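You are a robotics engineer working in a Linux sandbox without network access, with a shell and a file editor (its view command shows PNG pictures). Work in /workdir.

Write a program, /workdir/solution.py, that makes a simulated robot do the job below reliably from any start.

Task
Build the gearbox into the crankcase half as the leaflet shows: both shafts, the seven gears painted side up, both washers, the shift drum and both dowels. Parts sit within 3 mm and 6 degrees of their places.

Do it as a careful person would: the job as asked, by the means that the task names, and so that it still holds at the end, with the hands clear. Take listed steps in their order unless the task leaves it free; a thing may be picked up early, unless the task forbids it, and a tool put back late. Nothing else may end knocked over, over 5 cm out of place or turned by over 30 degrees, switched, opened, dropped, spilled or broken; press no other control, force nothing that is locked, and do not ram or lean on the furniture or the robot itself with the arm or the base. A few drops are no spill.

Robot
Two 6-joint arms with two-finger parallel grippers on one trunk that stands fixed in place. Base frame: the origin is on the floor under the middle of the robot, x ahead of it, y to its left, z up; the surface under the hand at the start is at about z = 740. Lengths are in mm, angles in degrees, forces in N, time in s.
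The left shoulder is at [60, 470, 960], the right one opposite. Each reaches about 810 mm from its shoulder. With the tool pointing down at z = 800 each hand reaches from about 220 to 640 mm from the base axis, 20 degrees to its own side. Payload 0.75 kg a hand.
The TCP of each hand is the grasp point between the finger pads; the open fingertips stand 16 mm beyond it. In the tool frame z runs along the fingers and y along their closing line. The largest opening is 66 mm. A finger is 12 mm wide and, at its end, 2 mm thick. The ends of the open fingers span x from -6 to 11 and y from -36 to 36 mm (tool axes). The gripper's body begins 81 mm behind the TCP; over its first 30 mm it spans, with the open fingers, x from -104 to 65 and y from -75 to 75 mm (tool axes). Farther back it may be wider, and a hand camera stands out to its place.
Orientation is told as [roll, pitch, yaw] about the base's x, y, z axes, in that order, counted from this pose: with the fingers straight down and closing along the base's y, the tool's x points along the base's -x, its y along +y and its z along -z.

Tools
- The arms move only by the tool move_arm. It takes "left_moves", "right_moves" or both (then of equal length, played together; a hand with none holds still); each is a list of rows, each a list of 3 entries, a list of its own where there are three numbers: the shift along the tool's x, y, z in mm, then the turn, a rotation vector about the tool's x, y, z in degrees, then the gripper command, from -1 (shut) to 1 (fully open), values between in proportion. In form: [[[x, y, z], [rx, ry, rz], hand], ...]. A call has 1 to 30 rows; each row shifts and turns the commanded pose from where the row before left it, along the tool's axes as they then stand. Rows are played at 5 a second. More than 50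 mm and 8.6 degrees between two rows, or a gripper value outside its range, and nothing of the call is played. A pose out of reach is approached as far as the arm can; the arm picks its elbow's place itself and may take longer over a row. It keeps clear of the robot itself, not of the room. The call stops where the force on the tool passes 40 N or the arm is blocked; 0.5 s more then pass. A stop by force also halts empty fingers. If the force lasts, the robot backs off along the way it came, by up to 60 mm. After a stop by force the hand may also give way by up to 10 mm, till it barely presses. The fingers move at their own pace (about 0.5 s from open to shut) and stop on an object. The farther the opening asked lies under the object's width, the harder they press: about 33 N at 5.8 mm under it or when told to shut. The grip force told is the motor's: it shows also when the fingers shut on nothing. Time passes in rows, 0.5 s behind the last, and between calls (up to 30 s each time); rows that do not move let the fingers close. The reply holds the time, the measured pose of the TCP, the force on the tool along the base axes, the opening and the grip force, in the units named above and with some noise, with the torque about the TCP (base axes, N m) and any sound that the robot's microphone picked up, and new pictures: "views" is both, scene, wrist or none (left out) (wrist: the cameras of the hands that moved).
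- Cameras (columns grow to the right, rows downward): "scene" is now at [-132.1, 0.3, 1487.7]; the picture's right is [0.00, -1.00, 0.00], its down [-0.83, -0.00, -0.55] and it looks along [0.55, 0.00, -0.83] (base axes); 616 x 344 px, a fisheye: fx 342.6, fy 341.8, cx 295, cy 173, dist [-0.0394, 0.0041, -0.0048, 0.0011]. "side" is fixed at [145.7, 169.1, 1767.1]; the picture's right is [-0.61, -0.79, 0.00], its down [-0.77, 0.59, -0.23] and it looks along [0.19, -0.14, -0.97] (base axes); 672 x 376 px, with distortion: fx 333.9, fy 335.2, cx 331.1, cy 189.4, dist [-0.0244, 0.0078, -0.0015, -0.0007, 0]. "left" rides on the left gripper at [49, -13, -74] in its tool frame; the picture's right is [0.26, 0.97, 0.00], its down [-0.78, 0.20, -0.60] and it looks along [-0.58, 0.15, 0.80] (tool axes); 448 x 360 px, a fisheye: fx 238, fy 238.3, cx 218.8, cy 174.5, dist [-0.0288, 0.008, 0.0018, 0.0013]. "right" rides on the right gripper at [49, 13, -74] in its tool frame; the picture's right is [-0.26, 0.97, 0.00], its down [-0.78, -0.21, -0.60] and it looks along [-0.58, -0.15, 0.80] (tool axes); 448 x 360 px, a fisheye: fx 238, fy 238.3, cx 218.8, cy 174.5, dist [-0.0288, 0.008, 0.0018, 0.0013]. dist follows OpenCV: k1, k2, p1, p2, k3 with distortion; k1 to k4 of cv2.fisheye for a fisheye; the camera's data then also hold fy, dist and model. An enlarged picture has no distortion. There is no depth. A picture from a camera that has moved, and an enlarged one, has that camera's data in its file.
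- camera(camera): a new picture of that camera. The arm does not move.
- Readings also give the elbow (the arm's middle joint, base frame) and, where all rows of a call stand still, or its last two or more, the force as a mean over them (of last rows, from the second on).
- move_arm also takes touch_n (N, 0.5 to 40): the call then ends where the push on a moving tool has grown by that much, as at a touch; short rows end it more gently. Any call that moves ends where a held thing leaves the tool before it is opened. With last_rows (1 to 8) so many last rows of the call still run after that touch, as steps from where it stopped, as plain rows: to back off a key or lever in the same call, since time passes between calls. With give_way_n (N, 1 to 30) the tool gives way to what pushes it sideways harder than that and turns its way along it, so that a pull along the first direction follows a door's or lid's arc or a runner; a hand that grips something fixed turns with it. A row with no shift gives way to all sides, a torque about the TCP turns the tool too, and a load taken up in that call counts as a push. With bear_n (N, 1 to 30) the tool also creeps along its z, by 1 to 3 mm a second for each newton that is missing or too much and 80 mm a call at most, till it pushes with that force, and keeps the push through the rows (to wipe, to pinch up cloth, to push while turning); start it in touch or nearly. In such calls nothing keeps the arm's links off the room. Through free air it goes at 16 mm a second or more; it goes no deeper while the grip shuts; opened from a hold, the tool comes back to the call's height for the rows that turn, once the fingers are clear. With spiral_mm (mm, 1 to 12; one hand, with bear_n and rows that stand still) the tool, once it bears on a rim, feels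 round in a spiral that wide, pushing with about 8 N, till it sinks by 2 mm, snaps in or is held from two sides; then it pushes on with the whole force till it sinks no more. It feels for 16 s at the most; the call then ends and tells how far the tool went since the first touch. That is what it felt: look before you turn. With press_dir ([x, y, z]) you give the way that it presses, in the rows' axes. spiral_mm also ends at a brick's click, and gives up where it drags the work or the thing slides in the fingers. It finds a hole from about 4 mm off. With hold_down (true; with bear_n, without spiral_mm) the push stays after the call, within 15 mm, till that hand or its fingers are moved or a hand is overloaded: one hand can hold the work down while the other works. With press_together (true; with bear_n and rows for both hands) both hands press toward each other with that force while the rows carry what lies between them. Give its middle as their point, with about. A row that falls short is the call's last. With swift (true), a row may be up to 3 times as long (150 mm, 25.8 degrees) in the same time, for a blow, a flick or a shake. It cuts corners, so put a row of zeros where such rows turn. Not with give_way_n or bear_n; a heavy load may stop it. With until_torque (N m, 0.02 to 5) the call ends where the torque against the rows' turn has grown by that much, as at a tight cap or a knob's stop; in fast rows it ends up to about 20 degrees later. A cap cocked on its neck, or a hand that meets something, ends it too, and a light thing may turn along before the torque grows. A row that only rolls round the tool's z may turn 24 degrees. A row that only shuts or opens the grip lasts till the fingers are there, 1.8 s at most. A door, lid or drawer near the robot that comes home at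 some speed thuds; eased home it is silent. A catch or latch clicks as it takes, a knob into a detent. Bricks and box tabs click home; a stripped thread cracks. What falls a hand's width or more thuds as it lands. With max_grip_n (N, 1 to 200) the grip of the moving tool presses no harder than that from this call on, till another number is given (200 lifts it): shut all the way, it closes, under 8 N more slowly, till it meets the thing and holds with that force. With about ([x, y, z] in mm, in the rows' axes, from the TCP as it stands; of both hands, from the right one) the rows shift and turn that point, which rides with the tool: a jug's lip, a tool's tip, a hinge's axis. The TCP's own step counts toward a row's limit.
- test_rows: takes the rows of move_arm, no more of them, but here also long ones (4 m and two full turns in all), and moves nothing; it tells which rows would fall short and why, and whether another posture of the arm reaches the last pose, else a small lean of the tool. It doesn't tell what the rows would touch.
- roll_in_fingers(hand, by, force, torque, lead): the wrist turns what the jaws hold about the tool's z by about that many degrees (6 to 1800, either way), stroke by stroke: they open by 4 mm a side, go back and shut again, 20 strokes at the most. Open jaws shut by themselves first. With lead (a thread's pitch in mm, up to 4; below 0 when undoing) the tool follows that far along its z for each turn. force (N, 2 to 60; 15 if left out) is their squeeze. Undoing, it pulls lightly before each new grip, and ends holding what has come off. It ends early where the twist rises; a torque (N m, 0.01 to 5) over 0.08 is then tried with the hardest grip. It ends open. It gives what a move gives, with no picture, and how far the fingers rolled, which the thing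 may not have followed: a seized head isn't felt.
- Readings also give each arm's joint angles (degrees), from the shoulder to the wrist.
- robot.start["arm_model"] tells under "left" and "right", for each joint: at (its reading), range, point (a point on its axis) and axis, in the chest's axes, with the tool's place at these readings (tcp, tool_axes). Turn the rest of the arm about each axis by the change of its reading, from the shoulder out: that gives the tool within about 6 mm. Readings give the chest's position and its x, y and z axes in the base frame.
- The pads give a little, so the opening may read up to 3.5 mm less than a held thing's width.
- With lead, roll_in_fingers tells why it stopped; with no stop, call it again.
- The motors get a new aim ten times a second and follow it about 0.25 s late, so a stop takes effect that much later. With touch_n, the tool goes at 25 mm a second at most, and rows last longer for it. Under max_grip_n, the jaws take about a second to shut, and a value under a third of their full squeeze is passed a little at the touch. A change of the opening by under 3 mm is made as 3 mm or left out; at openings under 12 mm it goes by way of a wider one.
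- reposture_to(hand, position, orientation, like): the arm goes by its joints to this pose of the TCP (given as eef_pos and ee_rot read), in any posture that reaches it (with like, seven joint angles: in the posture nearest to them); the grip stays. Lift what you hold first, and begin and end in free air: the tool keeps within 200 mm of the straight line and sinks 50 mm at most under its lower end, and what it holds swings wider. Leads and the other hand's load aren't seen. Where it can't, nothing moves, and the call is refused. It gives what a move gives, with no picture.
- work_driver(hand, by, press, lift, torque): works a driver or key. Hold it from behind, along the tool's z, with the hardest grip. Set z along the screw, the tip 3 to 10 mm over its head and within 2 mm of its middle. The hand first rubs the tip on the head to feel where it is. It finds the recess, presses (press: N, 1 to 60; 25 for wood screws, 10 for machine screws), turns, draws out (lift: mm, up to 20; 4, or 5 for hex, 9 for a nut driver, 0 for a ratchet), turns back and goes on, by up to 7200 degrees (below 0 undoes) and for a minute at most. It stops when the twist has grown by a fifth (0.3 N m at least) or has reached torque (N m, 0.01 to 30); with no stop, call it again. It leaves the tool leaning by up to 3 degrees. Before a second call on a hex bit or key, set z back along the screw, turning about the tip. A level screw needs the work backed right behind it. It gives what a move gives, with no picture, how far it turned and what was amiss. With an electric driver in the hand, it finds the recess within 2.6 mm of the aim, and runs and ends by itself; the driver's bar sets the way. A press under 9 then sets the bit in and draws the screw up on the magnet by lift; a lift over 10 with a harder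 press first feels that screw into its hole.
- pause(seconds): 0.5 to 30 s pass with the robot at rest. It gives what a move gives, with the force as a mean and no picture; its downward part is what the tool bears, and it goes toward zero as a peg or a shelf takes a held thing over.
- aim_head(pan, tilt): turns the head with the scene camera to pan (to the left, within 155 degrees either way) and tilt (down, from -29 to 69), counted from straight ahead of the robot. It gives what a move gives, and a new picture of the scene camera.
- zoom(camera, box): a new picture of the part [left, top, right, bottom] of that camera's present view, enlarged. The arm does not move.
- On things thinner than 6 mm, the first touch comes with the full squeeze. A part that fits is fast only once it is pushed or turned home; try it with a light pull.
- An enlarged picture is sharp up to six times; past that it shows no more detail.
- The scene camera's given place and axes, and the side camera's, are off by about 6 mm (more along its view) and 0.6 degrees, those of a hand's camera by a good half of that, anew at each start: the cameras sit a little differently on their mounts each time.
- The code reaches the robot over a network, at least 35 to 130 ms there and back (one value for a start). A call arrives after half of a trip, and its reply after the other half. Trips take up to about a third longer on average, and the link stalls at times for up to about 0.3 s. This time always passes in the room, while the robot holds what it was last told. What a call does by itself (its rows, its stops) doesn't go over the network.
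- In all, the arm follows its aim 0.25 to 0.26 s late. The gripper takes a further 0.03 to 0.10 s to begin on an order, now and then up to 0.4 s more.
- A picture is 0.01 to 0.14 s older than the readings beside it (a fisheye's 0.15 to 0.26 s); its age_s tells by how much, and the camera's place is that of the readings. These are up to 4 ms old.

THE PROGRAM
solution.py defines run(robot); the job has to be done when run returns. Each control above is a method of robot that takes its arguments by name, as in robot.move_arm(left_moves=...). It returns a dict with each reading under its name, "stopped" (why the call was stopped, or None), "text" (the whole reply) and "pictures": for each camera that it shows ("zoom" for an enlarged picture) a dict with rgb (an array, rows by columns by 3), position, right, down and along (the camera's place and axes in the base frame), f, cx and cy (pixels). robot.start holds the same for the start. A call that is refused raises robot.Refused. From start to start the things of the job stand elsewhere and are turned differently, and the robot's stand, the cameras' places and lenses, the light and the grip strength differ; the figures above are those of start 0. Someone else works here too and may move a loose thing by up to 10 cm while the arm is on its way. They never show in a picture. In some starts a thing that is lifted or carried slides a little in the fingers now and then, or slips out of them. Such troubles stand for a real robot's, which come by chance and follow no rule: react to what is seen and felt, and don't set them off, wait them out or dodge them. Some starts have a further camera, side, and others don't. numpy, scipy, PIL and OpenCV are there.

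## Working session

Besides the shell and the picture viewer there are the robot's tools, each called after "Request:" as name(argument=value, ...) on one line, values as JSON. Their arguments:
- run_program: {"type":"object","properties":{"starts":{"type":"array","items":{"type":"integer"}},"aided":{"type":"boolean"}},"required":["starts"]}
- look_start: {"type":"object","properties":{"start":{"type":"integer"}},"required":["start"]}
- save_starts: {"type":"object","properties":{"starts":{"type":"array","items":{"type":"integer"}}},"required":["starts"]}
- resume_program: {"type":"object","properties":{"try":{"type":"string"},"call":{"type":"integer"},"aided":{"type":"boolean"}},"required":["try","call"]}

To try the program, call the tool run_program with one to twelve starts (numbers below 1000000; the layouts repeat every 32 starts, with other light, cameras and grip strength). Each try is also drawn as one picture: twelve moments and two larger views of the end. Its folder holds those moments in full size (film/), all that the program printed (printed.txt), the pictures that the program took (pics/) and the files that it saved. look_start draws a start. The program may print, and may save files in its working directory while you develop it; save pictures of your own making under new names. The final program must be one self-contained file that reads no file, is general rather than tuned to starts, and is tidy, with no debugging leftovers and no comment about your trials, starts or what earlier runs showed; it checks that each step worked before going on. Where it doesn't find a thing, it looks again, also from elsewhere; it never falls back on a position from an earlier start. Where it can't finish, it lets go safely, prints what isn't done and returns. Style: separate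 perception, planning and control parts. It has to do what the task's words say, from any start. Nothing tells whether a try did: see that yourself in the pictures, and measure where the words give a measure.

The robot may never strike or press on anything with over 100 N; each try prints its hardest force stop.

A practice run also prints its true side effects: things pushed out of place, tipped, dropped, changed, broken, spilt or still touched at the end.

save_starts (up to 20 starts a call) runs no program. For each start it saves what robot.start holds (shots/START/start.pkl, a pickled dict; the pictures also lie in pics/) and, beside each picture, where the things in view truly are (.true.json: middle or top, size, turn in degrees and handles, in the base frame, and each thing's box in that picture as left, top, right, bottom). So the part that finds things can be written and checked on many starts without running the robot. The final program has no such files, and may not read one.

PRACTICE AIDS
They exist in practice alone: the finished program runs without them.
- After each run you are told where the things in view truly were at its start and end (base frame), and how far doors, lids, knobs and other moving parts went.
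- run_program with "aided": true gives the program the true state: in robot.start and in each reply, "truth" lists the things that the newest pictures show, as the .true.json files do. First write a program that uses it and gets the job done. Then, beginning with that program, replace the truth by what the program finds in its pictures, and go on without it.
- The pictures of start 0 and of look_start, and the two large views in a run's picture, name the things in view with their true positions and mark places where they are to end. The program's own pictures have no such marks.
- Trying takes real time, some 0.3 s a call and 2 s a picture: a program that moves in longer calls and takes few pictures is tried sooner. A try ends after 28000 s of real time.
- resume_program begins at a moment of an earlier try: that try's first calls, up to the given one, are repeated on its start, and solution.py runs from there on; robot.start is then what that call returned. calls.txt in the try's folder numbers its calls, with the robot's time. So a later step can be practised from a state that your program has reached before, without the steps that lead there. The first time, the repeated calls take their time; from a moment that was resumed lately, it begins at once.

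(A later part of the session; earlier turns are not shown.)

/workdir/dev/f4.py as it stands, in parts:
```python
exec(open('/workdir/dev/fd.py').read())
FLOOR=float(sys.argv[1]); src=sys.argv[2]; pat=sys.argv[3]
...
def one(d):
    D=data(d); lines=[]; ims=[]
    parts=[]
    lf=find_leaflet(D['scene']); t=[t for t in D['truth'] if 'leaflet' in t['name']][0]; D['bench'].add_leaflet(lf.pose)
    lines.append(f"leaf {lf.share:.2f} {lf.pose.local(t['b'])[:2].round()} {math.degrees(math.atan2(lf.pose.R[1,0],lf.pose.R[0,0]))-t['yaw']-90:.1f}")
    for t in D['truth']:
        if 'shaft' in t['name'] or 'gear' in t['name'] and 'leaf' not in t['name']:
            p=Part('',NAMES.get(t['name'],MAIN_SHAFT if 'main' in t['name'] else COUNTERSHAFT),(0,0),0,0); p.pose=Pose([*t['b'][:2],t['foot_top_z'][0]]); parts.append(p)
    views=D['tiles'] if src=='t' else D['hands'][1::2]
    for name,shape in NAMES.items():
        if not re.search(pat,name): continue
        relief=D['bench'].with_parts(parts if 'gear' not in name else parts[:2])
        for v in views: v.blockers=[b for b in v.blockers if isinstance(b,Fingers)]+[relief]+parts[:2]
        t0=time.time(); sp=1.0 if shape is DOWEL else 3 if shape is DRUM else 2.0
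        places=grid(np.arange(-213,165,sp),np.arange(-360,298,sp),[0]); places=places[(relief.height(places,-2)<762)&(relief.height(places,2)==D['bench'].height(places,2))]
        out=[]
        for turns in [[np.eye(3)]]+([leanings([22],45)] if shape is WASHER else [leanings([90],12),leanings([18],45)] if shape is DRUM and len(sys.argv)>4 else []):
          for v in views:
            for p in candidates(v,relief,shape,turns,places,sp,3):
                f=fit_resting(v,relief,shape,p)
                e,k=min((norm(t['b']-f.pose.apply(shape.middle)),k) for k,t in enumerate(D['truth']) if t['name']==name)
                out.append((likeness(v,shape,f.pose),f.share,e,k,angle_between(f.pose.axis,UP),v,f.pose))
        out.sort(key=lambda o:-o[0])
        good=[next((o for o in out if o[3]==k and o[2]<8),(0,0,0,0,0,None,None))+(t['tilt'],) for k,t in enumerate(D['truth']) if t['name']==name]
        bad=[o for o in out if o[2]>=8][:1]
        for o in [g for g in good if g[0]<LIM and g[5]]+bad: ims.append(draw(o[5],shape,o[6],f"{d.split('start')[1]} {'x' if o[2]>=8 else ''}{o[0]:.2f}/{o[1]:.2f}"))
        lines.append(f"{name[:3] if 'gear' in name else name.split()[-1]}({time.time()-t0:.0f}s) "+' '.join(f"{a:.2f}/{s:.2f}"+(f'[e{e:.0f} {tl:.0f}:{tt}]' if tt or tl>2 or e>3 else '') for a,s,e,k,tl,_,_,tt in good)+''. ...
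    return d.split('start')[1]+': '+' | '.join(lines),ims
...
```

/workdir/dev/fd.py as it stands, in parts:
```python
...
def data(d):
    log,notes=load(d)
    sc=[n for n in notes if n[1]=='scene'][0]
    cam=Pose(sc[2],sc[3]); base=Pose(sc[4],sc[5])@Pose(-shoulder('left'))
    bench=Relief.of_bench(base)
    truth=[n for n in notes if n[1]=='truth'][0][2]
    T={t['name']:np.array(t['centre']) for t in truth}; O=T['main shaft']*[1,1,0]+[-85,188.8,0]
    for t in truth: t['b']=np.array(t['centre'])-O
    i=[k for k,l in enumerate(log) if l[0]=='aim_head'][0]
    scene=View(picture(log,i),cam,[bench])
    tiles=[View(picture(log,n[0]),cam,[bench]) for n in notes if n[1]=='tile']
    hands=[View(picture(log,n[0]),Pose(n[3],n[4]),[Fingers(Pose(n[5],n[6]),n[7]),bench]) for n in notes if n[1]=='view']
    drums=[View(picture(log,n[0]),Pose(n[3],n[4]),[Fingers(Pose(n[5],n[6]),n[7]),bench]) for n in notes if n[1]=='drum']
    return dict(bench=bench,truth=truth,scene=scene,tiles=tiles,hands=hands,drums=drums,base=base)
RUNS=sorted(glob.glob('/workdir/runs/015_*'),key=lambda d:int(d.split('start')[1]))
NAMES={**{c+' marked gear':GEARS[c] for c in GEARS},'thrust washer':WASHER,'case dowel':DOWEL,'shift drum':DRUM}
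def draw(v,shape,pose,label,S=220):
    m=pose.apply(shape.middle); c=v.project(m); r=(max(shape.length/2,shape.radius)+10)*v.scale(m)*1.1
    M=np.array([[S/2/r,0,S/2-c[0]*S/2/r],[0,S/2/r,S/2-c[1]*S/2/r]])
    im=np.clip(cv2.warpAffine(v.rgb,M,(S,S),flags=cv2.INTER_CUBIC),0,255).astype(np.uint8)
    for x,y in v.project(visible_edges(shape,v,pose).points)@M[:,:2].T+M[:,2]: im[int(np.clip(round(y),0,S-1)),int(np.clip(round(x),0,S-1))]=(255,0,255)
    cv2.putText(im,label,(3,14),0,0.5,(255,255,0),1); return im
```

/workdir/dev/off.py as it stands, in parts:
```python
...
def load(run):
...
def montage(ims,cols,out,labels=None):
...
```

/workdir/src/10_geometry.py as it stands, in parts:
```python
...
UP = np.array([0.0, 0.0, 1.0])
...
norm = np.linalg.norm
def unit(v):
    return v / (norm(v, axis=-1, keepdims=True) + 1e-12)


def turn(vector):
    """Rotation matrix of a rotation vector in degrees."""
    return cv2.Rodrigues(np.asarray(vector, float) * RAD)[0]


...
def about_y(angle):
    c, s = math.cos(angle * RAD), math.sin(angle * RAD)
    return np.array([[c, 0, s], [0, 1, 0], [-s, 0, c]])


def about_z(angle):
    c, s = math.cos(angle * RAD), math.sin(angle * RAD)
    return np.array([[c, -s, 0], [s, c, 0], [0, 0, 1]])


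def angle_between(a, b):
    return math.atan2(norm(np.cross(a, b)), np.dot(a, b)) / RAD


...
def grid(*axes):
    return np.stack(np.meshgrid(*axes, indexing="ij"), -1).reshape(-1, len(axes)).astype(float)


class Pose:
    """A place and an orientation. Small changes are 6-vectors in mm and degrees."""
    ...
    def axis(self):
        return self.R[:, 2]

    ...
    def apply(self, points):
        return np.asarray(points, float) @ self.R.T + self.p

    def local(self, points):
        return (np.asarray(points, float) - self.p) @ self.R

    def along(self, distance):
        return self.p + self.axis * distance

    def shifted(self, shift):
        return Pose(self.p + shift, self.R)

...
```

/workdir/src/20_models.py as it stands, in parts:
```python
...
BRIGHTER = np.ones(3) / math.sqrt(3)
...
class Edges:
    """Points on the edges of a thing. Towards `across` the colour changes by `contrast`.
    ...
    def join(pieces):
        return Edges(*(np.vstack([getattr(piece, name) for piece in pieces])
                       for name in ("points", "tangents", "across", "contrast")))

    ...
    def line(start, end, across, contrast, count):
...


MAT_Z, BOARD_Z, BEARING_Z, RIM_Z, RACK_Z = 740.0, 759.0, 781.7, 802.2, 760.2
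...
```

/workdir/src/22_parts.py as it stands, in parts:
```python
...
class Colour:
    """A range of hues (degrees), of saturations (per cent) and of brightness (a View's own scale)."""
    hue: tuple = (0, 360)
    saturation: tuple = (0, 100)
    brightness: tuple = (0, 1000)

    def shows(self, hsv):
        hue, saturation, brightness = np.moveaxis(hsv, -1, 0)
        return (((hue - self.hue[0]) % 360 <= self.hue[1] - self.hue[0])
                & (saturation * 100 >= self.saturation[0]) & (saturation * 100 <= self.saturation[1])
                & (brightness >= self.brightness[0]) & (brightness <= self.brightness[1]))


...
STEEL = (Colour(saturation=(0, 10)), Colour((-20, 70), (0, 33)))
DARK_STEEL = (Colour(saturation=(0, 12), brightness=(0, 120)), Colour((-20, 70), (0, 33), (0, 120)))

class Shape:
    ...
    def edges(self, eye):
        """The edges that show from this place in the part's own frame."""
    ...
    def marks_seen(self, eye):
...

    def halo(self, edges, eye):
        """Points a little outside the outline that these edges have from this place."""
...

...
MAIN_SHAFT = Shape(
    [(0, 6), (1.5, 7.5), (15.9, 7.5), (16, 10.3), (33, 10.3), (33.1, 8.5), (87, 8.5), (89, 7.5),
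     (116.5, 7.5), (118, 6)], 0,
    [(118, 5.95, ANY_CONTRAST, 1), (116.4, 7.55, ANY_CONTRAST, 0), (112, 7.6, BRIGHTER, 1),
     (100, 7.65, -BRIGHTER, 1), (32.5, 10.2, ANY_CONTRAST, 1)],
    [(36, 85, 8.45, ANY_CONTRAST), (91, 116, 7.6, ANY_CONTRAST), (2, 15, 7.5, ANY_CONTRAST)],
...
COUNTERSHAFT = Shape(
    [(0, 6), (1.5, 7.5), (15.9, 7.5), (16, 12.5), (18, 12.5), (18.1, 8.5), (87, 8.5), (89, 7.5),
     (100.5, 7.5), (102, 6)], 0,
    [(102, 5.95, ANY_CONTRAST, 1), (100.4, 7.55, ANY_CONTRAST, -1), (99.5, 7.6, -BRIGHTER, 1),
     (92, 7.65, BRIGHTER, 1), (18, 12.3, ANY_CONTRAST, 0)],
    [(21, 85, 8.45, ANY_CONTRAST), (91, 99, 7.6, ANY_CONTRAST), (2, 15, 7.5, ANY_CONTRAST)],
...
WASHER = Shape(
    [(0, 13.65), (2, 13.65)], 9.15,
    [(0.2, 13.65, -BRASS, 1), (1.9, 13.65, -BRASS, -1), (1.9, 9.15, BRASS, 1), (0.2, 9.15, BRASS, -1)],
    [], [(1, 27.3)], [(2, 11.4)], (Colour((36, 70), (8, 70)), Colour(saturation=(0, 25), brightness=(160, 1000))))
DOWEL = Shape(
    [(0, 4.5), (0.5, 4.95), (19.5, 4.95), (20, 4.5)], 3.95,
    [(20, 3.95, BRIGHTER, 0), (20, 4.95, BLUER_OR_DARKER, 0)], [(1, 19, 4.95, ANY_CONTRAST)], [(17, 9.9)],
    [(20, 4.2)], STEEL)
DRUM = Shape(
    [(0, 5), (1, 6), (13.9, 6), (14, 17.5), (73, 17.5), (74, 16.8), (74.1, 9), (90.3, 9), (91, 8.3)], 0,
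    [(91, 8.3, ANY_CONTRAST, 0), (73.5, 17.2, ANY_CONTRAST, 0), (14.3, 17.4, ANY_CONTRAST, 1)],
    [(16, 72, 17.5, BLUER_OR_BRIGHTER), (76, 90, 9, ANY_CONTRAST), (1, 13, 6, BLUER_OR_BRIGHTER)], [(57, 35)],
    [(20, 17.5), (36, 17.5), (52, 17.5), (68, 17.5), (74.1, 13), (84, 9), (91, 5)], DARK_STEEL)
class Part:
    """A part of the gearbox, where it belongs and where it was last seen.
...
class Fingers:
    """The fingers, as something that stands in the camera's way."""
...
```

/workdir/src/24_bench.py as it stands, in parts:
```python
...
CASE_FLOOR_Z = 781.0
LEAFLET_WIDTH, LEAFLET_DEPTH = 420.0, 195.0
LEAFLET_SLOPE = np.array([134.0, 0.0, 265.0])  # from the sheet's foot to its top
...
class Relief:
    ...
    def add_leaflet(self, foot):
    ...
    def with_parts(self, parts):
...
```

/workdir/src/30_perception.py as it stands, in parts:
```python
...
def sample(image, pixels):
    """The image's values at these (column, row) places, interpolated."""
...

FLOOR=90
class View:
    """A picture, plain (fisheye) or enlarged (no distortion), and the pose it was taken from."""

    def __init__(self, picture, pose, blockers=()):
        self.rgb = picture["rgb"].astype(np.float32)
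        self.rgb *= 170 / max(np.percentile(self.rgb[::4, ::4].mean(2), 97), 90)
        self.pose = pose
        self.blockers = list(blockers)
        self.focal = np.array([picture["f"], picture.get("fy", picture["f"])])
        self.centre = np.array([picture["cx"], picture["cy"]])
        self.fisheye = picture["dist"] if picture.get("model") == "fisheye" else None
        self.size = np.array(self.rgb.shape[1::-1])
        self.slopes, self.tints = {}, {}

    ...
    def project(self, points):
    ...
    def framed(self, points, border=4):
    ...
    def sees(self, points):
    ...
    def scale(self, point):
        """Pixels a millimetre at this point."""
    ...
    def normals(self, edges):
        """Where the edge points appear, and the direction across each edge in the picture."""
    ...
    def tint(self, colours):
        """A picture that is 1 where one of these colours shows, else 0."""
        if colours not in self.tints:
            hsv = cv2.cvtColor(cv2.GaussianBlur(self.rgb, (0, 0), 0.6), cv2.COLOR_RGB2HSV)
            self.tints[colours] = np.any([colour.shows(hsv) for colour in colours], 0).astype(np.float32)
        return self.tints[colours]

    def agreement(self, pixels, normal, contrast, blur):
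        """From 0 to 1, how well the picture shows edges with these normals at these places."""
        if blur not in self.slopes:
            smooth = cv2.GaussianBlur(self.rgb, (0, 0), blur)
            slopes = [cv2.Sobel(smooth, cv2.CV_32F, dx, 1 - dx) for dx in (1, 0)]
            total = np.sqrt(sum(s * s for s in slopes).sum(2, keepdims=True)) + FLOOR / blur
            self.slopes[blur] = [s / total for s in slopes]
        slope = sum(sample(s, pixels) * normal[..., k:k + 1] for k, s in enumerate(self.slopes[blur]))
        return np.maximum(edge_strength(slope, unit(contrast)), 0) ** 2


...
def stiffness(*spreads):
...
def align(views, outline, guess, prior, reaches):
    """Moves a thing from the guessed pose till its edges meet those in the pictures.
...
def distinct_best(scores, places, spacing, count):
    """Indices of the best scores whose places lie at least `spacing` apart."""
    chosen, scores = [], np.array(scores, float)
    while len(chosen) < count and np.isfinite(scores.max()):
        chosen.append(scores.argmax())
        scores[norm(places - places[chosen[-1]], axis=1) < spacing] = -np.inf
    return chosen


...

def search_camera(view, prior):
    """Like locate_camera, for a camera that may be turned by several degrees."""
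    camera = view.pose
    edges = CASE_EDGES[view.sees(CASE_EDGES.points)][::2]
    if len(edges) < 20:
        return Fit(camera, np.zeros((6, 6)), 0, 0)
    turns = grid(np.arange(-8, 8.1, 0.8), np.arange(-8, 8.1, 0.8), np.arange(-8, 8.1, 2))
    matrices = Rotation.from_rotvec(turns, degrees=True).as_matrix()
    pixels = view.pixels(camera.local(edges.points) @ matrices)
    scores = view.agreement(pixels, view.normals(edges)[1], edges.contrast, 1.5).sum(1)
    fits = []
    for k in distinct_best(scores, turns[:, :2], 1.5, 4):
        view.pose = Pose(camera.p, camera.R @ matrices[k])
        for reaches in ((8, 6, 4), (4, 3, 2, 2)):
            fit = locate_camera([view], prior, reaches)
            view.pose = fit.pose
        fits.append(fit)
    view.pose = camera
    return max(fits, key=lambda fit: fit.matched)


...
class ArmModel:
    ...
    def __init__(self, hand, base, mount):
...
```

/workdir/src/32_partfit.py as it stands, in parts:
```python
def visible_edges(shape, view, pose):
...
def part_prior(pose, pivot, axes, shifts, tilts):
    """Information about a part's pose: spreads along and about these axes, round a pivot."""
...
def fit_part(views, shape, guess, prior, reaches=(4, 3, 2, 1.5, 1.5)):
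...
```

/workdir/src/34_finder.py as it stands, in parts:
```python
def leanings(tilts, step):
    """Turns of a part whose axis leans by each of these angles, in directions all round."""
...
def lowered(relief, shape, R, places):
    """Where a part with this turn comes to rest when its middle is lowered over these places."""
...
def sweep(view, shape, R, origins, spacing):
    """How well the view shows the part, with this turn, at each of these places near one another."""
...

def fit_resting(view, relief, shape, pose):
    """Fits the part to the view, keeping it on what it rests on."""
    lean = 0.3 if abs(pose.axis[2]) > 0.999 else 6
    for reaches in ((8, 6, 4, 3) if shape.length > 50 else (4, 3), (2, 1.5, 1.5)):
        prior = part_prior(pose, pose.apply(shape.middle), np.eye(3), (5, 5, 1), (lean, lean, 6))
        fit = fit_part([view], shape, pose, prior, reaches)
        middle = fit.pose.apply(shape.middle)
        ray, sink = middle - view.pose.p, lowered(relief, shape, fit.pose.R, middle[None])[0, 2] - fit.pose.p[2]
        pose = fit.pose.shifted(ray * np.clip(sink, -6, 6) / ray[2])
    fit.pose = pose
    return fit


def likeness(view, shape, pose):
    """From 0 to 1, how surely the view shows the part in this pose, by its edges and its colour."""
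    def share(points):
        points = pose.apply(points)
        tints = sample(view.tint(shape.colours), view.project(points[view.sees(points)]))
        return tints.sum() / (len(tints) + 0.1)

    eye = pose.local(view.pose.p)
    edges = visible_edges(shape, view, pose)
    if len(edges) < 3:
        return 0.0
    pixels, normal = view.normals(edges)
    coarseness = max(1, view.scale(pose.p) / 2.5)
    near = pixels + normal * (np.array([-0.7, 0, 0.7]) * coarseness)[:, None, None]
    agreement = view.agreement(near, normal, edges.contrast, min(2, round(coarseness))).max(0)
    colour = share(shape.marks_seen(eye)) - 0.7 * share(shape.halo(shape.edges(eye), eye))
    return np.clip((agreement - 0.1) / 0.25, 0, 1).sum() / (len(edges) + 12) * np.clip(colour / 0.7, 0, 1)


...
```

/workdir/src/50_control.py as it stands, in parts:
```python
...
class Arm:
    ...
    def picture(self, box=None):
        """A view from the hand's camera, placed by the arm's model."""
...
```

View /workdir/view/a.png

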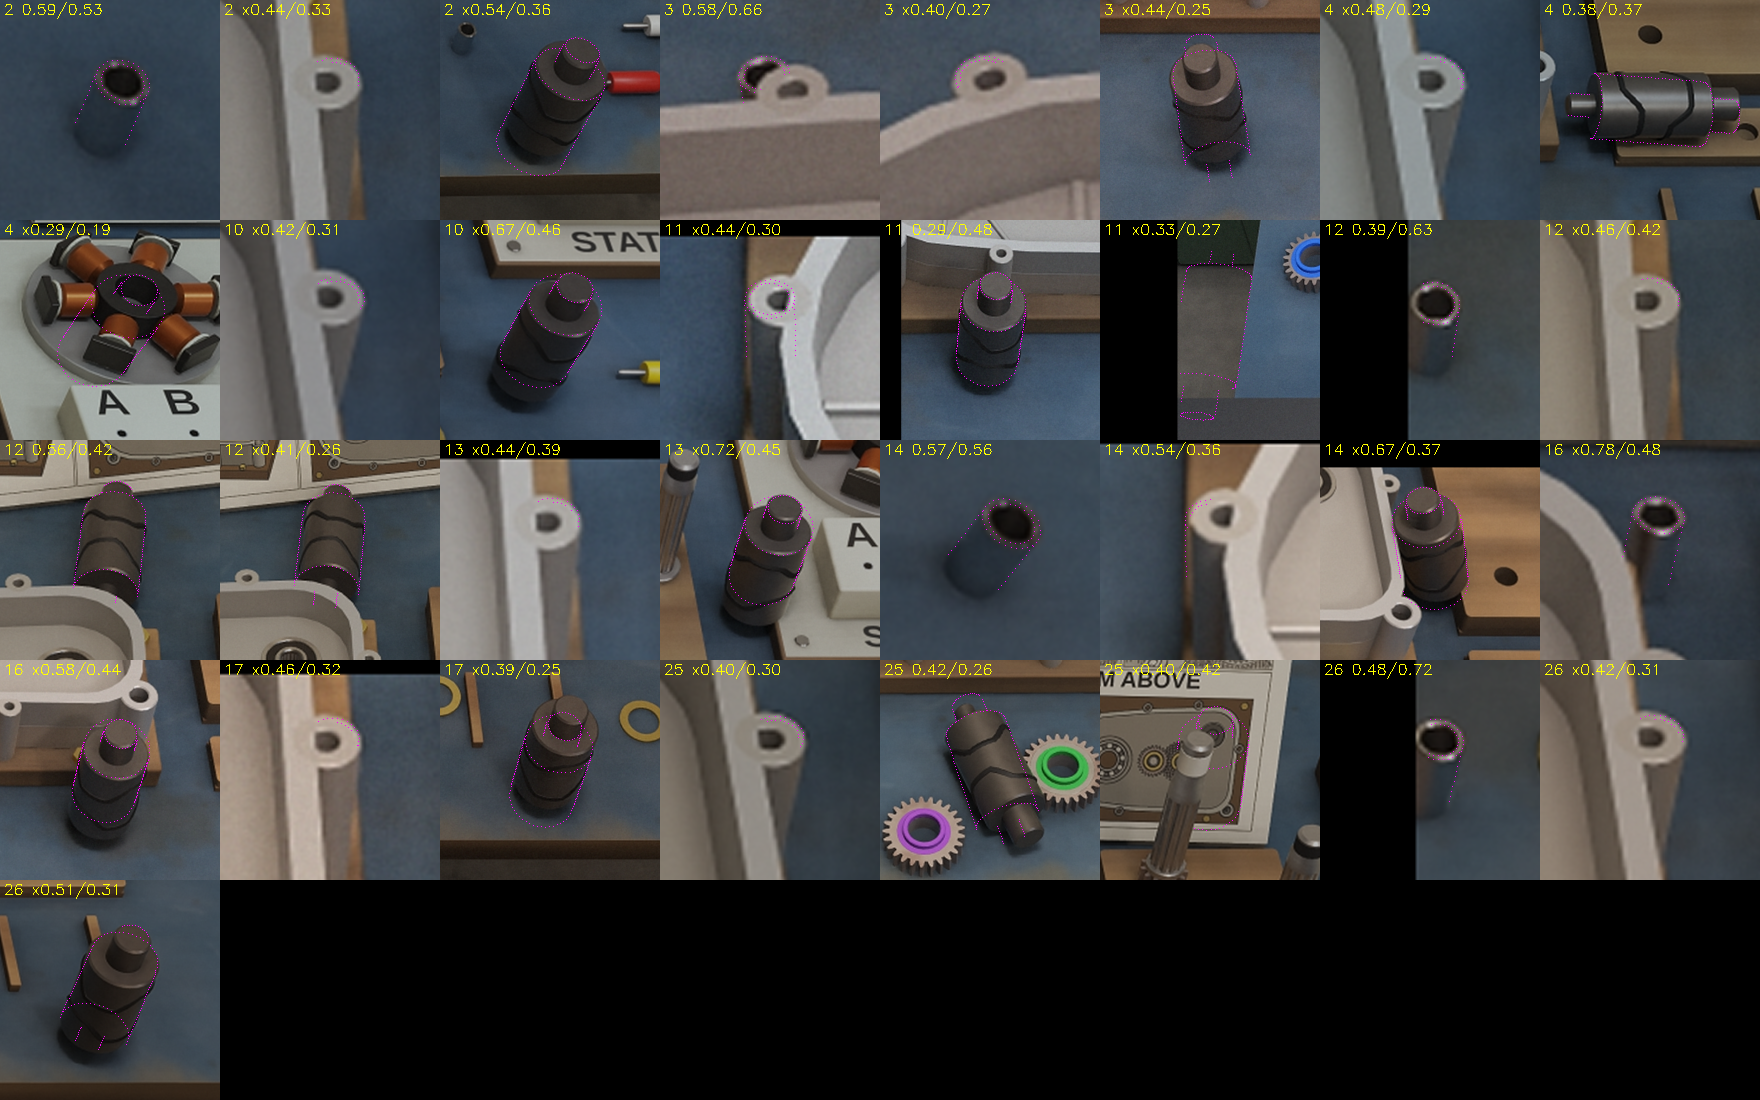

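```bash
cd /workdir; python3 - <<'E'
s=open('src/30_perception.py').read()
s=s.replace('''    def __init__(self, picture, pose, blockers=()):
        self.rgb = picture["rgb"].astype(np.float32)
''','''    def __init__(self, picture, pose, balance=1.0, blockers=()):
        self.rgb = (picture["rgb"] * balance).astype(np.float32)
''')
s=s.replace("FLOOR=90\nclass View","class View").replace("+ FLOOR / blur","+ 45 / blur")
s=s.replace('''def search_camera(''','''def white_balance(view):
    """The gains of red, green and blue that give the crankcase's floor its usual grey."""
    floor = grid([-45, -30, 30, 45], [-60, -40, -20, 0], [CASE_FLOOR_Z])
    floor = floor[view.sees(floor)]
    if len(floor) < 4:
        return np.ones(3)
    colours = sample(cv2.blur(view.rgb, (3, 3)), view.project(floor)) + 1
    return np.array([1.05, 1, 0.95]) / np.median(colours / colours[:, 1:2], 0)


def search_camera(''')
open('src/30_perception.py','w').write(s)
s=open('src/34_finder.py').read()
s=s.replace('''def fit_resting(''','''def sharpened(view, relief, shape, pose):
    """The best pose near this one, for a long part that lies or leans."""
    places = pose.apply(shape.middle) + grid(range(-5, 6), range(-5, 6), [0])
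    level, best = unit(np.cross(UP, pose.axis)), (0, pose)
    for yaw, tilt in grid([-6, -3, 0, 3, 6], [0]) if abs(pose.axis[2]) < 0.1 else grid([-15, 0, 15], [-4, 0, 4]):
        R = about_z(yaw) @ turn(level * tilt) @ pose.R
        origins = lowered(relief, shape, R, places)
        scores = sweep(view, shape, R, origins, 1)
        if scores.max() > best[0]:
            best = (scores.max(), Pose(origins[scores.argmax()], R))
    return best[1]


def fit_resting(''')
s=s.replace('''    lean = 0.3 if abs(pose.axis[2]) > 0.999 else 6
    for reaches in ((8, 6, 4, 3) if shape.length > 50 else (4, 3), (2, 1.5, 1.5)):''','''    lean = 0.3 if abs(pose.axis[2]) > 0.999 else 6
    if lean > 1 and shape.length > 50:
        pose, lean = sharpened(view, relief, shape, pose), 1.5
    for reaches in ((5, 4, 3), (2, 1.5, 1.5)):''')
s=s.replace('''    edges = visible_edges(shape, view, pose)
    if len(edges) < 3:
        return 0.0
''','''    outline, edges = shape.edges(eye), visible_edges(shape, view, pose)
    if len(edges) < 3:
        return 0.0
''').replace("shape.halo(shape.edges(eye), eye))","shape.halo(outline, eye))").replace(".sum() / (len(edges) + 12) * np",".sum() / (0.3 * len(edges) + 0.7 * len(outline) + 10) * np")
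open('src/34_finder.py','w').write(s)
s=open('dev/fd.py').read()
s=s.replace("scene=View(picture(log,i),cam,[bench])","""B=white_balance(View(picture(log,i),cam)); scene=View(picture(log,i),cam,B,[bench])
    HB={}
    for n in notes:
        if n[1]=='view' and log[n[0]][1]['camera'] not in HB:
            b=white_balance(View(picture(log,n[0]),Pose(n[3],n[4]),1,[Fingers(Pose(n[5],n[6]),n[7])]))
            if (b!=1).any(): HB[log[n[0]][1]['camera']]=b""").replace("cam,[bench]) for","cam,B,[bench]) for").replace("Pose(n[3],n[4]),[Fing","Pose(n[3],n[4]),HB.get(log[n[0]][1]['camera'],1),[Fing")
open('dev/fd.py','w').write(s)
s=open('dev/f4.py').read()
s=s.replace("else D['hands'][1::2]","else D['hands'][1::2] if src=='h' else D['hands'][::2] if src=='p' else D['drums']").replace("leanings([90],12)","leanings([90],15)").replace("places,sp,3)","places,sp,4)")
open('dev/f4.py','w').write(s)
E
export OMP_NUM_THREADS=1; time python3 dev/f4.py 40 t 'wash|dowel|drum' all | cut -d'|' -f2-; python3 dev/f4.py 40 h 'wash|dowel|whi' | cut -d'|' -f2-
```

```text
 washer(2s) 0.90/0.80[e1 3:0] 0.87/0.84[e1 31:30] x0.56/0.37 | dowel(2s) 0.80/0.72 0.57/0.53 x0.34/0.19 | drum(8s) 0.72/0.51 x0.48/0.38
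 washer(2s) 0.90/0.84 0.90/0.91 x0.32/0.13 | dowel(2s) 0.77/0.74 0.42/0.66 x0.28/0.36 | drum(7s) 0.85/0.54 x0.56/0.34
 washer(2s) 0.90/0.76 0.90/0.69 x0.32/0.18 | dowel(2s) 0.84/0.64 0.00/0.00 x0.35/0.24 | drum(8s) 0.56/0.49[e2 91:90] x0.33/0.36
 washer(2s) 0.90/0.75[e1 3:0] 0.89/0.86 x0.84/0.82 | dowel(2s) 0.60/0.63 0.00/0.00 x0.35/0.18 | drum(8s) 0.79/0.60 x0.64/0.38
 washer(2s) 0.90/0.73[e1 3:0] 0.78/0.69[e0 23:22] x0.34/0.14 | dowel(2s) 0.80/0.71 0.78/0.73 x0.47/0.30 | drum(8s) 0.60/0.58[e4 6:0] x0.30/0.23
 washer(2s) 0.90/0.80[e1 3:0] 0.90/0.81 x0.30/0.15 | dowel(2s) 0.74/0.65 0.70/0.72 x0.39/0.27 | drum(7s) 0.52/0.43[e2 89:90] x0.34/0.26
 washer(2s) 0.90/0.92[e1 16:17] 0.90/0.91 x0.34/0.21 | dowel(2s) 0.81/0.71 0.62/0.52 x0.34/0.31 | drum(8s) 0.86/0.58 x0.74/0.43
 washer(2s) 0.90/0.83[e1 3:0] 0.90/0.84 x0.35/0.26 | dowel(2s) 0.54/0.56 0.79/0.69 x0.45/0.27 | drum(11s) 0.71/0.55[e3 20:19] x0.71/0.54
 washer(2s) 0.90/0.92[e1 18:18] 0.90/0.78[e1 2:0] x0.28/0.26 | dowel(2s) 0.82/0.63 0.77/0.56 x0.77/0.49 | drum(10s) 0.59/0.48 x0.33/0.35
 washer(3s) 0.90/0.80[e1 3:0] 0.90/0.81 x0.36/0.23 | dowel(2s) 0.82/0.66 0.00/0.00 x0.35/0.23 | drum(8s) 0.77/0.47 x0.38/0.37
 washer(2s) 0.90/0.92[e1 17:18] 0.90/0.73[e1 3:0] x0.34/0.24 | dowel(2s) 0.76/0.62 0.65/0.64 x0.35/0.26 | drum(11s) 0.56/0.46[e1 91:90] x0.43/0.45
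 washer(2s) 0.90/0.78 0.90/0.69 x0.35/0.23 | dowel(2s) 0.84/0.80 0.83/0.59 x0.38/0.24 | drum(12s) 0.79/0.60 x0.50/0.31
 whi(1s) 0.00/0.00 x0.27/0.22 | washer(3s) 0.90/0.92 0.61/0.45[e2 0:30] x0.38/0.28 | dowel(3s) 0.87/0.79 0.89/0.71 x0.45/0.36
 whi(1s) 0.89/0.90 x0.89/0.44 | washer(3s) 0.90/0.92[e2 24:0] 0.90/0.91[e5 23:0] x0.79/0.90 | dowel(3s) 0.76/0.64 0.89/0.61 x0.48/0.43
 whi(1s) 0.89/0.91 x0.73/0.44 | washer(3s) 0.90/0.86[e7 29:0] 0.90/0.91[e2 9:0] x0.30/0.46 | dowel(3s) 0.85/0.63 0.89/0.59 x0.52/0.28
 whi(1s) 0.89/0.79 x0.89/0.44 | washer(3s) 0.90/0.92 0.90/0.92[e2 10:0] x0.41/0.26 | dowel(3s) 0.89/0.70 0.75/0.47 x0.46/0.34
 whi(1s) 0.89/0.79 x0.18/0.16 | washer(3s) 0.87/0.91 0.90/0.92[e0 22:22] x0.90/0.83 | dowel(4s) 0.88/0.54 0.89/0.59 x0.51/0.20
 whi(1s) 0.89/0.91 x0.89/0.44 | washer(4s) 0.90/0.92[e1 2:0] 0.90/0.91 x0.30/0.22 | dowel(4s) 0.84/0.72 0.77/0.58 x0.43/0.32
 whi(1s) 0.89/0.88 x0.89/0.44 | washer(3s) 0.84/0.58[e2 0:17] 0.90/0.91[e4 19:0] x0.33/0.30 | dowel(3s) 0.86/0.72 0.81/0.73 x0.49/0.47
 whi(1s) 0.89/0.89 x0.19/0.17 | washer(3s) 0.90/0.92 0.90/0.91[e1 5:0] x0.39/0.23 | dowel(4s) 0.89/0.72 0.65/0.70 x0.51/0.33
 whi(1s) 0.89/0.87 x0.27/0.17 | washer(3s) 0.83/0.57[e3 0:18] 0.90/0.92[e3 15:0] x0.38/0.29 | dowel(3s) 0.86/0.83 0.63/0.70 x0.53/0.27
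 whi(1s) 0.85/0.74 x0.89/0.45 | washer(4s) 0.81/0.89 0.90/0.92 x0.37/0.24 | dowel(4s) 0.85/0.63 0.63/0.77 x0.50/0.40
 whi(1s) 0.89/0.88 x0.89/0.44 | washer(4s) 0.90/0.91[e1 18:18] 0.90/0.91[e7 31:0] x0.45/0.32 | dowel(4s) 0.00/0.00 0.89/0.79 x0.50/0.31
 whi(1s) 0.89/0.83 x0.33/0.24 | washer(3s) 0.90/0.92 0.90/0.90[e2 10:0] x0.90/0.92 | dowel(4s) 0.00/0.00 0.78/0.86 x0.37/0.24
real	1m26.270s
user	2m45.952s
sys	0m1.719s
```

```bash
cd /workdir; cat > dev/f7.py <<'E'
exec(open('/workdir/dev/fd.py').read())
for d in RUNS[:12:2]:
    log,notes=load(d); out=[]
    sc=[n for n in notes if n[1]=='scene'][0]; cam=Pose(sc[2],sc[3])
    for n in notes:
        if n[1] in('view','tile'):
            p=picture(log,n[0]); v=View(p,cam) if n[1]=='tile' else View(p,Pose(n[3],n[4]),1,[Fingers(Pose(n[5],n[6]),n[7])]); raw=p['rgb'].astype(np.float32)
            f=grid([-45,-30,30,45],[-60,-40,-20,0],[781]); f=f[v.sees(f)]
            m=grid([-170,-120],[-100,-50,0,50,100,150,200],[740]); m=m[v.sees(m)]
            out.append(log[n[0]][1]['camera'][0]+('z' if log[n[0]][0]=='zoom' else '')+':'+(f'{np.median(sample(raw,v.project(f)).max(1)):.0f}' if len(f)>3 else '-')+'/'+(f'{np.median(sample(raw,v.project(m)).max(1)):.0f}' if len(m)>2 else '-'))
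    print(d[-7:],' '.join(out))
E
python3 dev/f7.py
```

```text
_start2 sz:-/- sz:176/114 sz:-/111 sz:-/- sz:177/- sz:-/- l:187/119 lz:177/107 l:-/- lz:-/- l:222/180 lz:214/- l:139/105 lz:127/99 r:-/- rz:-/- r:-/- rz:-/-
_start4 sz:-/- sz:184/130 sz:-/127 sz:-/- sz:184/- sz:-/- l:191/114 lz:190/112 l:-/- lz:-/- r:198/129 rz:186/- r:200/107 rz:190/96 r:-/125 rz:-/- r:-/- rz:-/-
start11 sz:-/- sz:173/117 sz:-/112 sz:-/- sz:172/- sz:-/- l:181/118 lz:185/117 l:-/- lz:-/- r:232/121 rz:222/- r:177/102 rz:179/96 r:-/- rz:-/- r:-/- rz:-/-
start13 sz:-/- sz:195/135 sz:-/133 sz:-/- sz:196/- sz:-/- l:211/134 lz:199/128 l:-/- lz:-/- l:241/219 lz:254/- l:156/108 lz:172/126 r:-/139 rz:-/- r:-/- rz:-/-
start16 sz:-/- sz:184/108 sz:-/105 sz:-/- sz:184/- sz:-/- l:178/115 lz:178/102 l:-/- lz:-/- r:175/102 rz:178/- r:192/90 rz:185/87 r:-/- rz:-/- r:-/- rz:-/-
start25 sz:-/- sz:187/101 sz:-/108 sz:-/- sz:188/- sz:-/- l:193/125 lz:185/114 l:-/108 lz:-/114 r:254/123 rz:254/- r:201/81 rz:193/83 r:-/- rz:-/- r:-/- rz:-/-
```

```bash
cd /workdir; python3 - <<'E'
s=open('src/30_perception.py').read()
s=s.replace('''        self.rgb = (picture["rgb"] * balance).astype(np.float32)
        self.rgb *= 170 / max(np.percentile(self.rgb[::4, ::4].mean(2), 97), 90)
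''','''        self.rgb = (picture["rgb"] * balance).astype(np.float32)
        self.hsv = cv2.cvtColor(cv2.GaussianBlur(self.rgb, (0, 0), 0.6), cv2.COLOR_RGB2HSV)
        self.rgb *= 170 / max(np.percentile(self.rgb[::4, ::4].mean(2), 97), 90)
''').replace('''            hsv = cv2.cvtColor(cv2.GaussianBlur(self.rgb, (0, 0), 0.6), cv2.COLOR_RGB2HSV)
            self.tints[colours] = np.any([colour.shows(hsv)''','''            self.tints[colours] = np.any([colour.shows(self.hsv)''')
open('src/30_perception.py','w').write(s)
s=open('src/22_parts.py').read()
s=s.replace("(0, 120))","(0, 135))").replace(" and of brightness (a View's own scale)"," and of brightness (0 to 255)")
open('src/22_parts.py','w').write(s)
E
cat > src/34_finder.py <<'E'
@dataclass
class Sighting:
    """A pose in which a view seems to show a part. The merit runs from 0 to 1."""
    pose: Pose
    merit: float


def leanings(tilts, step):
    """Turns of a part whose axis leans by each of these angles, in directions all round."""
    return [about_z(way) @ about_y(tilt) for tilt in tilts for way in range(0, 360 if tilt % 180 else 1, step)]


UPRIGHT = leanings([0], 1)


def unusual_turns(shape):
    """Groups of the turns other than upright in which a part may come to rest."""
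    if shape is WASHER:
        return [leanings([17, 30], 40)]
    if shape.length < shape.radius * 2:
        return [leanings([15, 30], 40)]
    return [leanings([90], 15), leanings([18], 40)]


def lowered(relief, shape, R, places):
    """Where a part with this turn comes to rest when its middle is lowered over these places.

    Also tells whether it would stay so: one that leans must be propped up beyond its middle."""
    hull = (shape.hull - shape.middle) @ R.T
    hull = hull[np.argsort(hull[:, 2])]
    underside = hull[np.unique(np.round(hull[:, :2] / 5) @ [1, 1000], return_index=True)[1]]
    points = places[:, None] * [1, 1, 0] + underside
    heights = (relief.height(points, -2) - underside[:, 2]).max(1)
    steady = np.ones(len(places), bool)
    if 0.3 < abs(R[2, 2]) < 0.99:
        beyond = underside[:, :2] @ underside[0, :2] < 0
        steady = (relief.height(points[:, beyond], 3) - underside[beyond, 2]).max(1) > heights - 2.5
    return places * [1, 1, 0] + UP * heights[:, None] - R @ shape.middle, steady


def sweep(view, relief, shape, R, places, spacing):
    """The part's origins, with this turn, over places near one another, and how well the view shows each."""
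    origins, steady = lowered(relief, shape, R, places)
    origins = origins[steady]
    if len(origins) == 0:
        return origins, np.zeros(0)
    middle = Pose(np.median(origins, 0), R)
    eye, tint = middle.local(view.pose.p), view.tint(shape.colours)

    def share(points):
        return sample(tint, view.project(origins[:, None] + points @ R.T)).sum(1) / max(len(points), 1)

    scores = share(shape.marks_seen(eye))
    origins, scores = origins[scores > 0.4], scores[scores > 0.4]
    edges = shape.edges(eye) if len(origins) else []
    if len(edges) < 3:
        return origins[:0], scores[:0]
    edges = edges[::max(1, len(edges) // 45)]
    normal = view.normals(edges.placed(middle))[1]
    blur = int(np.clip(round(view.scale(middle.p) * spacing * 0.5), 1, 5))
    agreement = view.agreement(view.project(origins[:, None] + edges.points @ R.T), normal, edges.contrast, blur)
    return origins, (scores - 0.7 * share(shape.halo(edges, eye))) * agreement.mean(1)


def candidates(view, relief, shape, turns, places, spacing):
    """The few poses in which the view most likely shows the part, resting over one of these places."""
    height = (shape.marks @ turns[0][2]).mean() - (shape.hull @ turns[0][2]).min()
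    spots = places * [1, 1, 0] + UP * (relief.height(places, -2) + height)[:, None]
    spots = spots[view.framed(spots)]
    if len(spots) == 0:
        return []
    window = int(2.4 * norm(shape.marks[:, :2], axis=1).max() * view.scale(spots.mean(0))) + 1
    filled = sample(cv2.blur(view.tint(shape.colours), (window, window)), view.project(spots))
    spots = spots[filled > (0.2 if shape.bore else 0.45)]
    spots = spots[view.sees(spots + UP * shape.length / 5)]
    cell_of = np.floor(spots[:, :2] / 50) @ [1, 1000]
    scores, poses = [], []
    for cell in np.unique(cell_of):
        for R in turns:
            origins, score = sweep(view, relief, shape, R, spots[cell_of == cell], spacing)
            for k in distinct_best(score, origins, 6, 2):
                scores.append(score[k])
                poses.append(Pose(origins[k], R))
    ends = np.array([[*pose.p, *pose.along(max(shape.length, 20))] for pose in poses])
    return [poses[k] for k in distinct_best(scores, ends, 7, 4)]


def sharpened(view, relief, shape, pose):
    """The best pose near this one, for a long part that lies or leans."""
    places = pose.apply(shape.middle) + grid(range(-5, 6), range(-5, 6), [0])
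    level, best = unit(np.cross(UP, pose.axis)), (0, pose)
    for yaw, tilt in grid([-6, -3, 0, 3, 6], [0]) if abs(pose.axis[2]) < 0.2 else grid([-15, 0, 15], [-4, 0, 4]):
        R = about_z(yaw) @ turn(level * tilt) @ pose.R
        origins, scores = sweep(view, relief, shape, R, places, 1)
        if scores.max(initial=0) > best[0]:
            best = (scores.max(), Pose(origins[scores.argmax()], R))
    return best[1]


def fit_resting(view, relief, shape, pose):
    """Fits the part to the view, keeping it on what it rests on."""
    lean = 0.3 if abs(pose.axis[2]) > 0.999 else 6
    if lean > 1 and shape.length > 50:
        pose, lean = sharpened(view, relief, shape, pose), 1.5
    for reaches in ((5, 4, 3), (2, 1.5, 1.5)):
        prior = part_prior(pose, pose.apply(shape.middle), np.eye(3), (5, 5, 1), (lean, lean, 6))
        fit = fit_part([view], shape, pose, prior, reaches)
        middle = fit.pose.apply(shape.middle)
        sink = lowered(relief, shape, fit.pose.R, middle[None])[0][0, 2] - fit.pose.p[2]
        pose = fit.pose.shifted((middle - view.pose.p) * np.clip(sink, -4, 4) / (middle - view.pose.p)[2])
    fit.pose = pose
    return fit


def likeness(view, shape, pose):
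    """From 0 to 1, how much of the part's edges and colour the view shows in this pose."""
    def share(points):
        points = pose.apply(points)
        tints = sample(view.tint(shape.colours), view.project(points[view.sees(points)]))
        return tints.sum() / (len(tints) + 0.1)

    eye = pose.local(view.pose.p)
    outline, edges = shape.edges(eye), visible_edges(shape, view, pose)
    if len(edges) < 3:
        return 0.0
    pixels, normal = view.normals(edges)
    coarseness = max(1, view.scale(pose.p) / 2.5)
    near = pixels + normal * (np.array([-0.7, 0, 0.7]) * coarseness)[:, None, None]
    agreement = view.agreement(near, normal, edges.contrast, min(2, round(coarseness))).max(0)
    shown = np.clip((agreement - 0.1) / 0.25, 0, 1).sum() / (0.3 * len(edges) + 0.7 * len(outline) + 10)
    colour = share(shape.marks_seen(eye)) - 0.7 * share(shape.halo(outline, eye))
    return shown * np.clip(colour / 0.7, 0, 1)


def sightings(views, relief, shape, turns, open_places):
    """Where the views seem to show a part with one of these turns, the best first.

    open_places(spacing) gives the places over which it may rest."""
    spacing = 1.0 if shape is DOWEL else 3.0 if shape is DRUM else 2.0
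    places, found = open_places(spacing), []
    for view in views:
        for pose in candidates(view, relief, shape, turns, places, spacing):
            fit = fit_resting(view, relief, shape, pose)
            if lowered(relief, shape, fit.pose.R, fit.pose.apply(shape.middle)[None])[1][0]:
                handicap = 0.03 * (turns is not UPRIGHT) + (fit.pose.apply(shape.hull)[:, 2].min() - MAT_Z) / 1000
                found.append(Sighting(fit.pose, math.sqrt(fit.share * likeness(view, shape, fit.pose)) - handicap))
    return sorted(found, key=lambda sighting: -sighting.merit)


def find_leaflet(view):
    """The middle of the leaflet's foot, with x across the foot and away from the robot."""
    left, right = np.array([(0, LEAFLET_WIDTH / 2, 3), (0, -LEAFLET_WIDTH / 2, 3)])
    sides = [Edges.line(end, end + LEAFLET_SLOPE * 0.7, unit(end), -BRIGHTER, 12) for end in (left, right)]
    edges = Edges.join([Edges.line(left, right, -unit(LEAFLET_SLOPE), -BRIGHTER, 30), *sides])
    places = grid(np.arange(70, 330, 5), np.arange(-200, 200, 5), [MAT_Z])
    best = (-1, None)
    for yaw in range(-24, 25, 2):
        turned = edges.placed(Pose(R=about_z(yaw)))
        normal = view.normals(turned.placed(Pose(places.mean(0))))[1]
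        scores = view.agreement(view.project(places[:, None] + turned.points), normal, edges.contrast, 1).mean(1)
        if scores.max() > best[0]:
            best = (scores.max(), Pose(places[scores.argmax()], about_z(yaw)))

    def outline(_, pose):
        placed = edges.placed(pose)
        return placed[view.sees(placed.points)]

    return align([view], outline, best[1], stiffness(10, 10, 0.01, 0.001, 0.001, 3), (2, 1.5))
E
sed -i 's/while len(chosen) < count and np.isfinite(scores.max()):/while len(chosen) < count and np.isfinite(scores.max(initial=-np.inf)):/' src/30_perception.py
cat > dev/f4.py <<'E'
exec(open('/workdir/dev/fd.py').read())
src=sys.argv[1]; pat=sys.argv[2]; LIM=0.55
from multiprocessing import Pool
def one(d):
    D=data(d); lines=[]; ims=[]; parts=[]
    views=D['tiles'] if src=='t' else D['hands'][1::2] if src=='h' else D['hands'][::2] if src=='p' else D['drums']
    if not views: return '',[]
    D['bench'].add_leaflet(find_leaflet(D['scene']).pose)
    for t in D['truth']:
        if 'shaft' in t['name'] or 'gear' in t['name'] and 'leaf' not in t['name']:
            p=Part('',NAMES.get(t['name'],MAIN_SHAFT if 'main' in t['name'] else COUNTERSHAFT),(0,0),0,0); p.pose=Pose([*t['b'][:2],t['foot_top_z'][0]]); parts.append(p)
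    for name,shape in NAMES.items():
        if not re.search(pat,name): continue
        relief=D['bench'].with_parts(parts if 'gear' not in name else parts[:2])
        for v in views: v.blockers=[b for b in v.blockers if isinstance(b,Fingers)]+[relief]+parts[:2]
        t0=time.time()
        def places(sp):
            P=grid(np.arange(-213,200,sp),np.arange(-360,298,sp),[0]); return P[(relief.height(P,-2)<762)&(relief.height(P,2)==D['bench'].height(P,2))]
        TT=[t for t in D['truth'] if t['name']==name]
        err=lambda s:min((norm(t['b']-s.pose.apply(shape.middle)),k) for k,t in enumerate(TT))
        for vs in ([views] if src=='t' else [[v] for v in views] if src=='d' else [views]):
            out=[(s,v) for turns in [UPRIGHT]+(unusual_turns(shape) if shape in(WASHER,DRUM) else []) for v in vs for s in sightings([v],relief,shape,turns,places)]
            out.sort(key=lambda o:-o[0].merit); txt=''
            for k,t in enumerate(TT):
                g=next((o for o in out if err(o[0])[1]==k and err(o[0])[0]<8),None)
                if not g: txt+=' -'; continue
                tl=angle_between(g[0].pose.axis,UP); e=err(g[0])[0]
                txt+=f" {g[0].merit:.2f}"+(f"[e{e:.0f} {tl:.0f}:{t['tilt']}]" if t['tilt'] or tl>2 or e>3 else '')
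                if g[0].merit<LIM or src=='d': ims.append(draw(g[1],shape,g[0].pose,f"{d.split('start')[1]} {g[0].merit:.2f}"))
            for s,v in [o for o in out if err(o[0])[0]>=8][:1]:
                txt+=f' x{s.merit:.2f}'
                if s.merit>0.42: ims.append(draw(v,shape,s.pose,f"{d.split('start')[1]} x{s.merit:.2f}"))
            lines.append(f"{name[:3] if 'gear' in name else name.split()[-1]}({time.time()-t0:.0f}s)"+txt)
    return d.split('start')[1]+': '+' | '.join(lines),ims
with Pool(2) as P:
    A=[]
    for l,ims in P.imap(one,RUNS):
        if l: print(l)
        A+=ims
if A: montage(A[:40],8,'a.png')
E
export OMP_NUM_THREADS=1; python3 dev/f4.py t 'wash|dowel|drum';  python3 dev/f4.py h 'wash|dowel|drum'; python3 dev/f4.py d drum
```

```text
2: washer(12s) 0.88 0.83[e1 31:30] x0.26 | dowel(5s) 0.76 0.55 x0.34 | drum(18s) 0.60 x0.40
3: washer(9s) 0.88 0.91 x0.83 | dowel(5s) 0.75 - x0.32 | drum(16s) 0.67 x0.52
4: washer(11s) 0.82 0.79 x0.28 | dowel(5s) 0.74 - x0.33 | drum(15s) 0.49[e2 91:90] x0.30
10: washer(11s) 0.90 0.86 x0.83 | dowel(5s) 0.62 - x0.30 | drum(14s) 0.69 x0.39
11: washer(9s) 0.91 0.70[e0 23:22] x0.27 | dowel(5s) 0.75 0.76 x0.31 | drum(20s) 0.53 x0.42
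12: washer(9s) 0.90 0.85 x0.26 | dowel(5s) 0.69 0.71 x0.32 | drum(16s) 0.44[e2 89:90] x0.29
13: washer(9s) 0.88[e1 15:17] 0.91 x0.23 | dowel(4s) 0.76 0.57 x0.33 | drum(11s) 0.71 x0.39
14: washer(9s) 0.91 0.87 x0.31 | dowel(4s) 0.55 0.74 x0.29 | drum(16s) 0.70[e1 19:19] x0.61
16: washer(7s) 0.88[e1 18:18] 0.86 x0.24 | dowel(5s) 0.72 0.66 x0.60 | drum(14s) 0.53 x0.32
17: washer(8s) 0.91 0.85 x0.24 | dowel(4s) 0.73 - x0.30 | drum(12s) 0.60 x0.31
25: washer(12s) 0.88[e1 17:18] 0.78 x0.27 | dowel(6s) 0.69 0.65 x0.30 | drum(15s) 0.48[e1 91:90] x0.25
26: washer(11s) 0.84 0.79 x0.27 | dowel(7s) 0.82 0.70 x0.32 | drum(21s) 0.69 x0.40
2: washer(8s) 0.90 0.53[e2 0:30] x0.87 | dowel(4s) 0.83 0.80 x0.33 | drum(26s) 0.29[e5 1:0] x0.39
3: washer(8s) 0.90 0.90 x0.84 | dowel(5s) 0.70 0.74 x0.44 | drum(28s) - x0.35
4: washer(10s) 0.90 0.90 x0.37 | dowel(5s) 0.73 0.72 x0.32 | drum(22s) 0.45[e1 91:90] x0.48
10: washer(9s) 0.90 0.87[e1 11:0] x0.83 | dowel(5s) 0.79 0.59 x0.35 | drum(18s) 0.61 x0.28
11: washer(7s) 0.89 0.88[e1 23:22] x0.39 | dowel(7s) 0.69 0.72 x0.34 | drum(31s) 0.61 x0.36
12: washer(8s) 0.90 0.91 x0.40 | dowel(5s) 0.78 0.67 x0.34 | drum(27s) 0.33[e7 89:90] x0.35
13: washer(14s) 0.70[e1 0:17] 0.91 x0.41 | dowel(5s) 0.79 0.77 x0.46 | drum(26s) 0.59 x0.39
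14: washer(8s) 0.91 0.91 x0.87 | dowel(5s) 0.80 0.67 x0.36 | drum(26s) 0.38[e1 19:19] x0.35
16: washer(8s) 0.69[e1 0:18] 0.91 x0.34 | dowel(3s) 0.85 0.67 x0.33 | drum(17s) 0.62[e3 3:0] x0.39
17: washer(6s) 0.82 0.91 x0.35 | dowel(4s) 0.73 0.70 x0.43 | drum(25s) - x0.38
25: washer(8s) 0.87[e1 18:18] 0.90 x0.33 | dowel(7s) - 0.84 x0.43 | drum(23s) 0.57[e1 92:90] x0.37
26: washer(7s) 0.91 0.91 x0.87 | dowel(5s) - 0.82 x0.36 | drum(19s) 0.28[e3 13:0] x0.33
4: drum(2s) 0.54[e1 90:90] x0.33 | drum(4s) 0.56[e2 91:90] x0.18 | drum(7s) 0.52[e1 90:90] x0.32 | drum(9s) 0.44[e2 88:90] x0.30
12: drum(2s) 0.47[e1 90:90] x0.15 | drum(5s) 0.38[e1 90:90] x0.15 | drum(8s) 0.35[e1 90:90] x0.19 | drum(10s) 0.38[e2 90:90] x0.21
14: drum(2s) - x0.25 | drum(5s) 0.35[e1 19:19] x0.16 | drum(9s) - x0.19 | drum(11s) 0.46[e1 19:19] x0.15
25: drum(3s) 0.36[e1 92:90] x0.14 | drum(6s) 0.42[e3 89:90] x0.29 | drum(9s) 0.43[e1 92:90] x0.16 | drum(12s) 0.53[e2 91:90] x0.21
```

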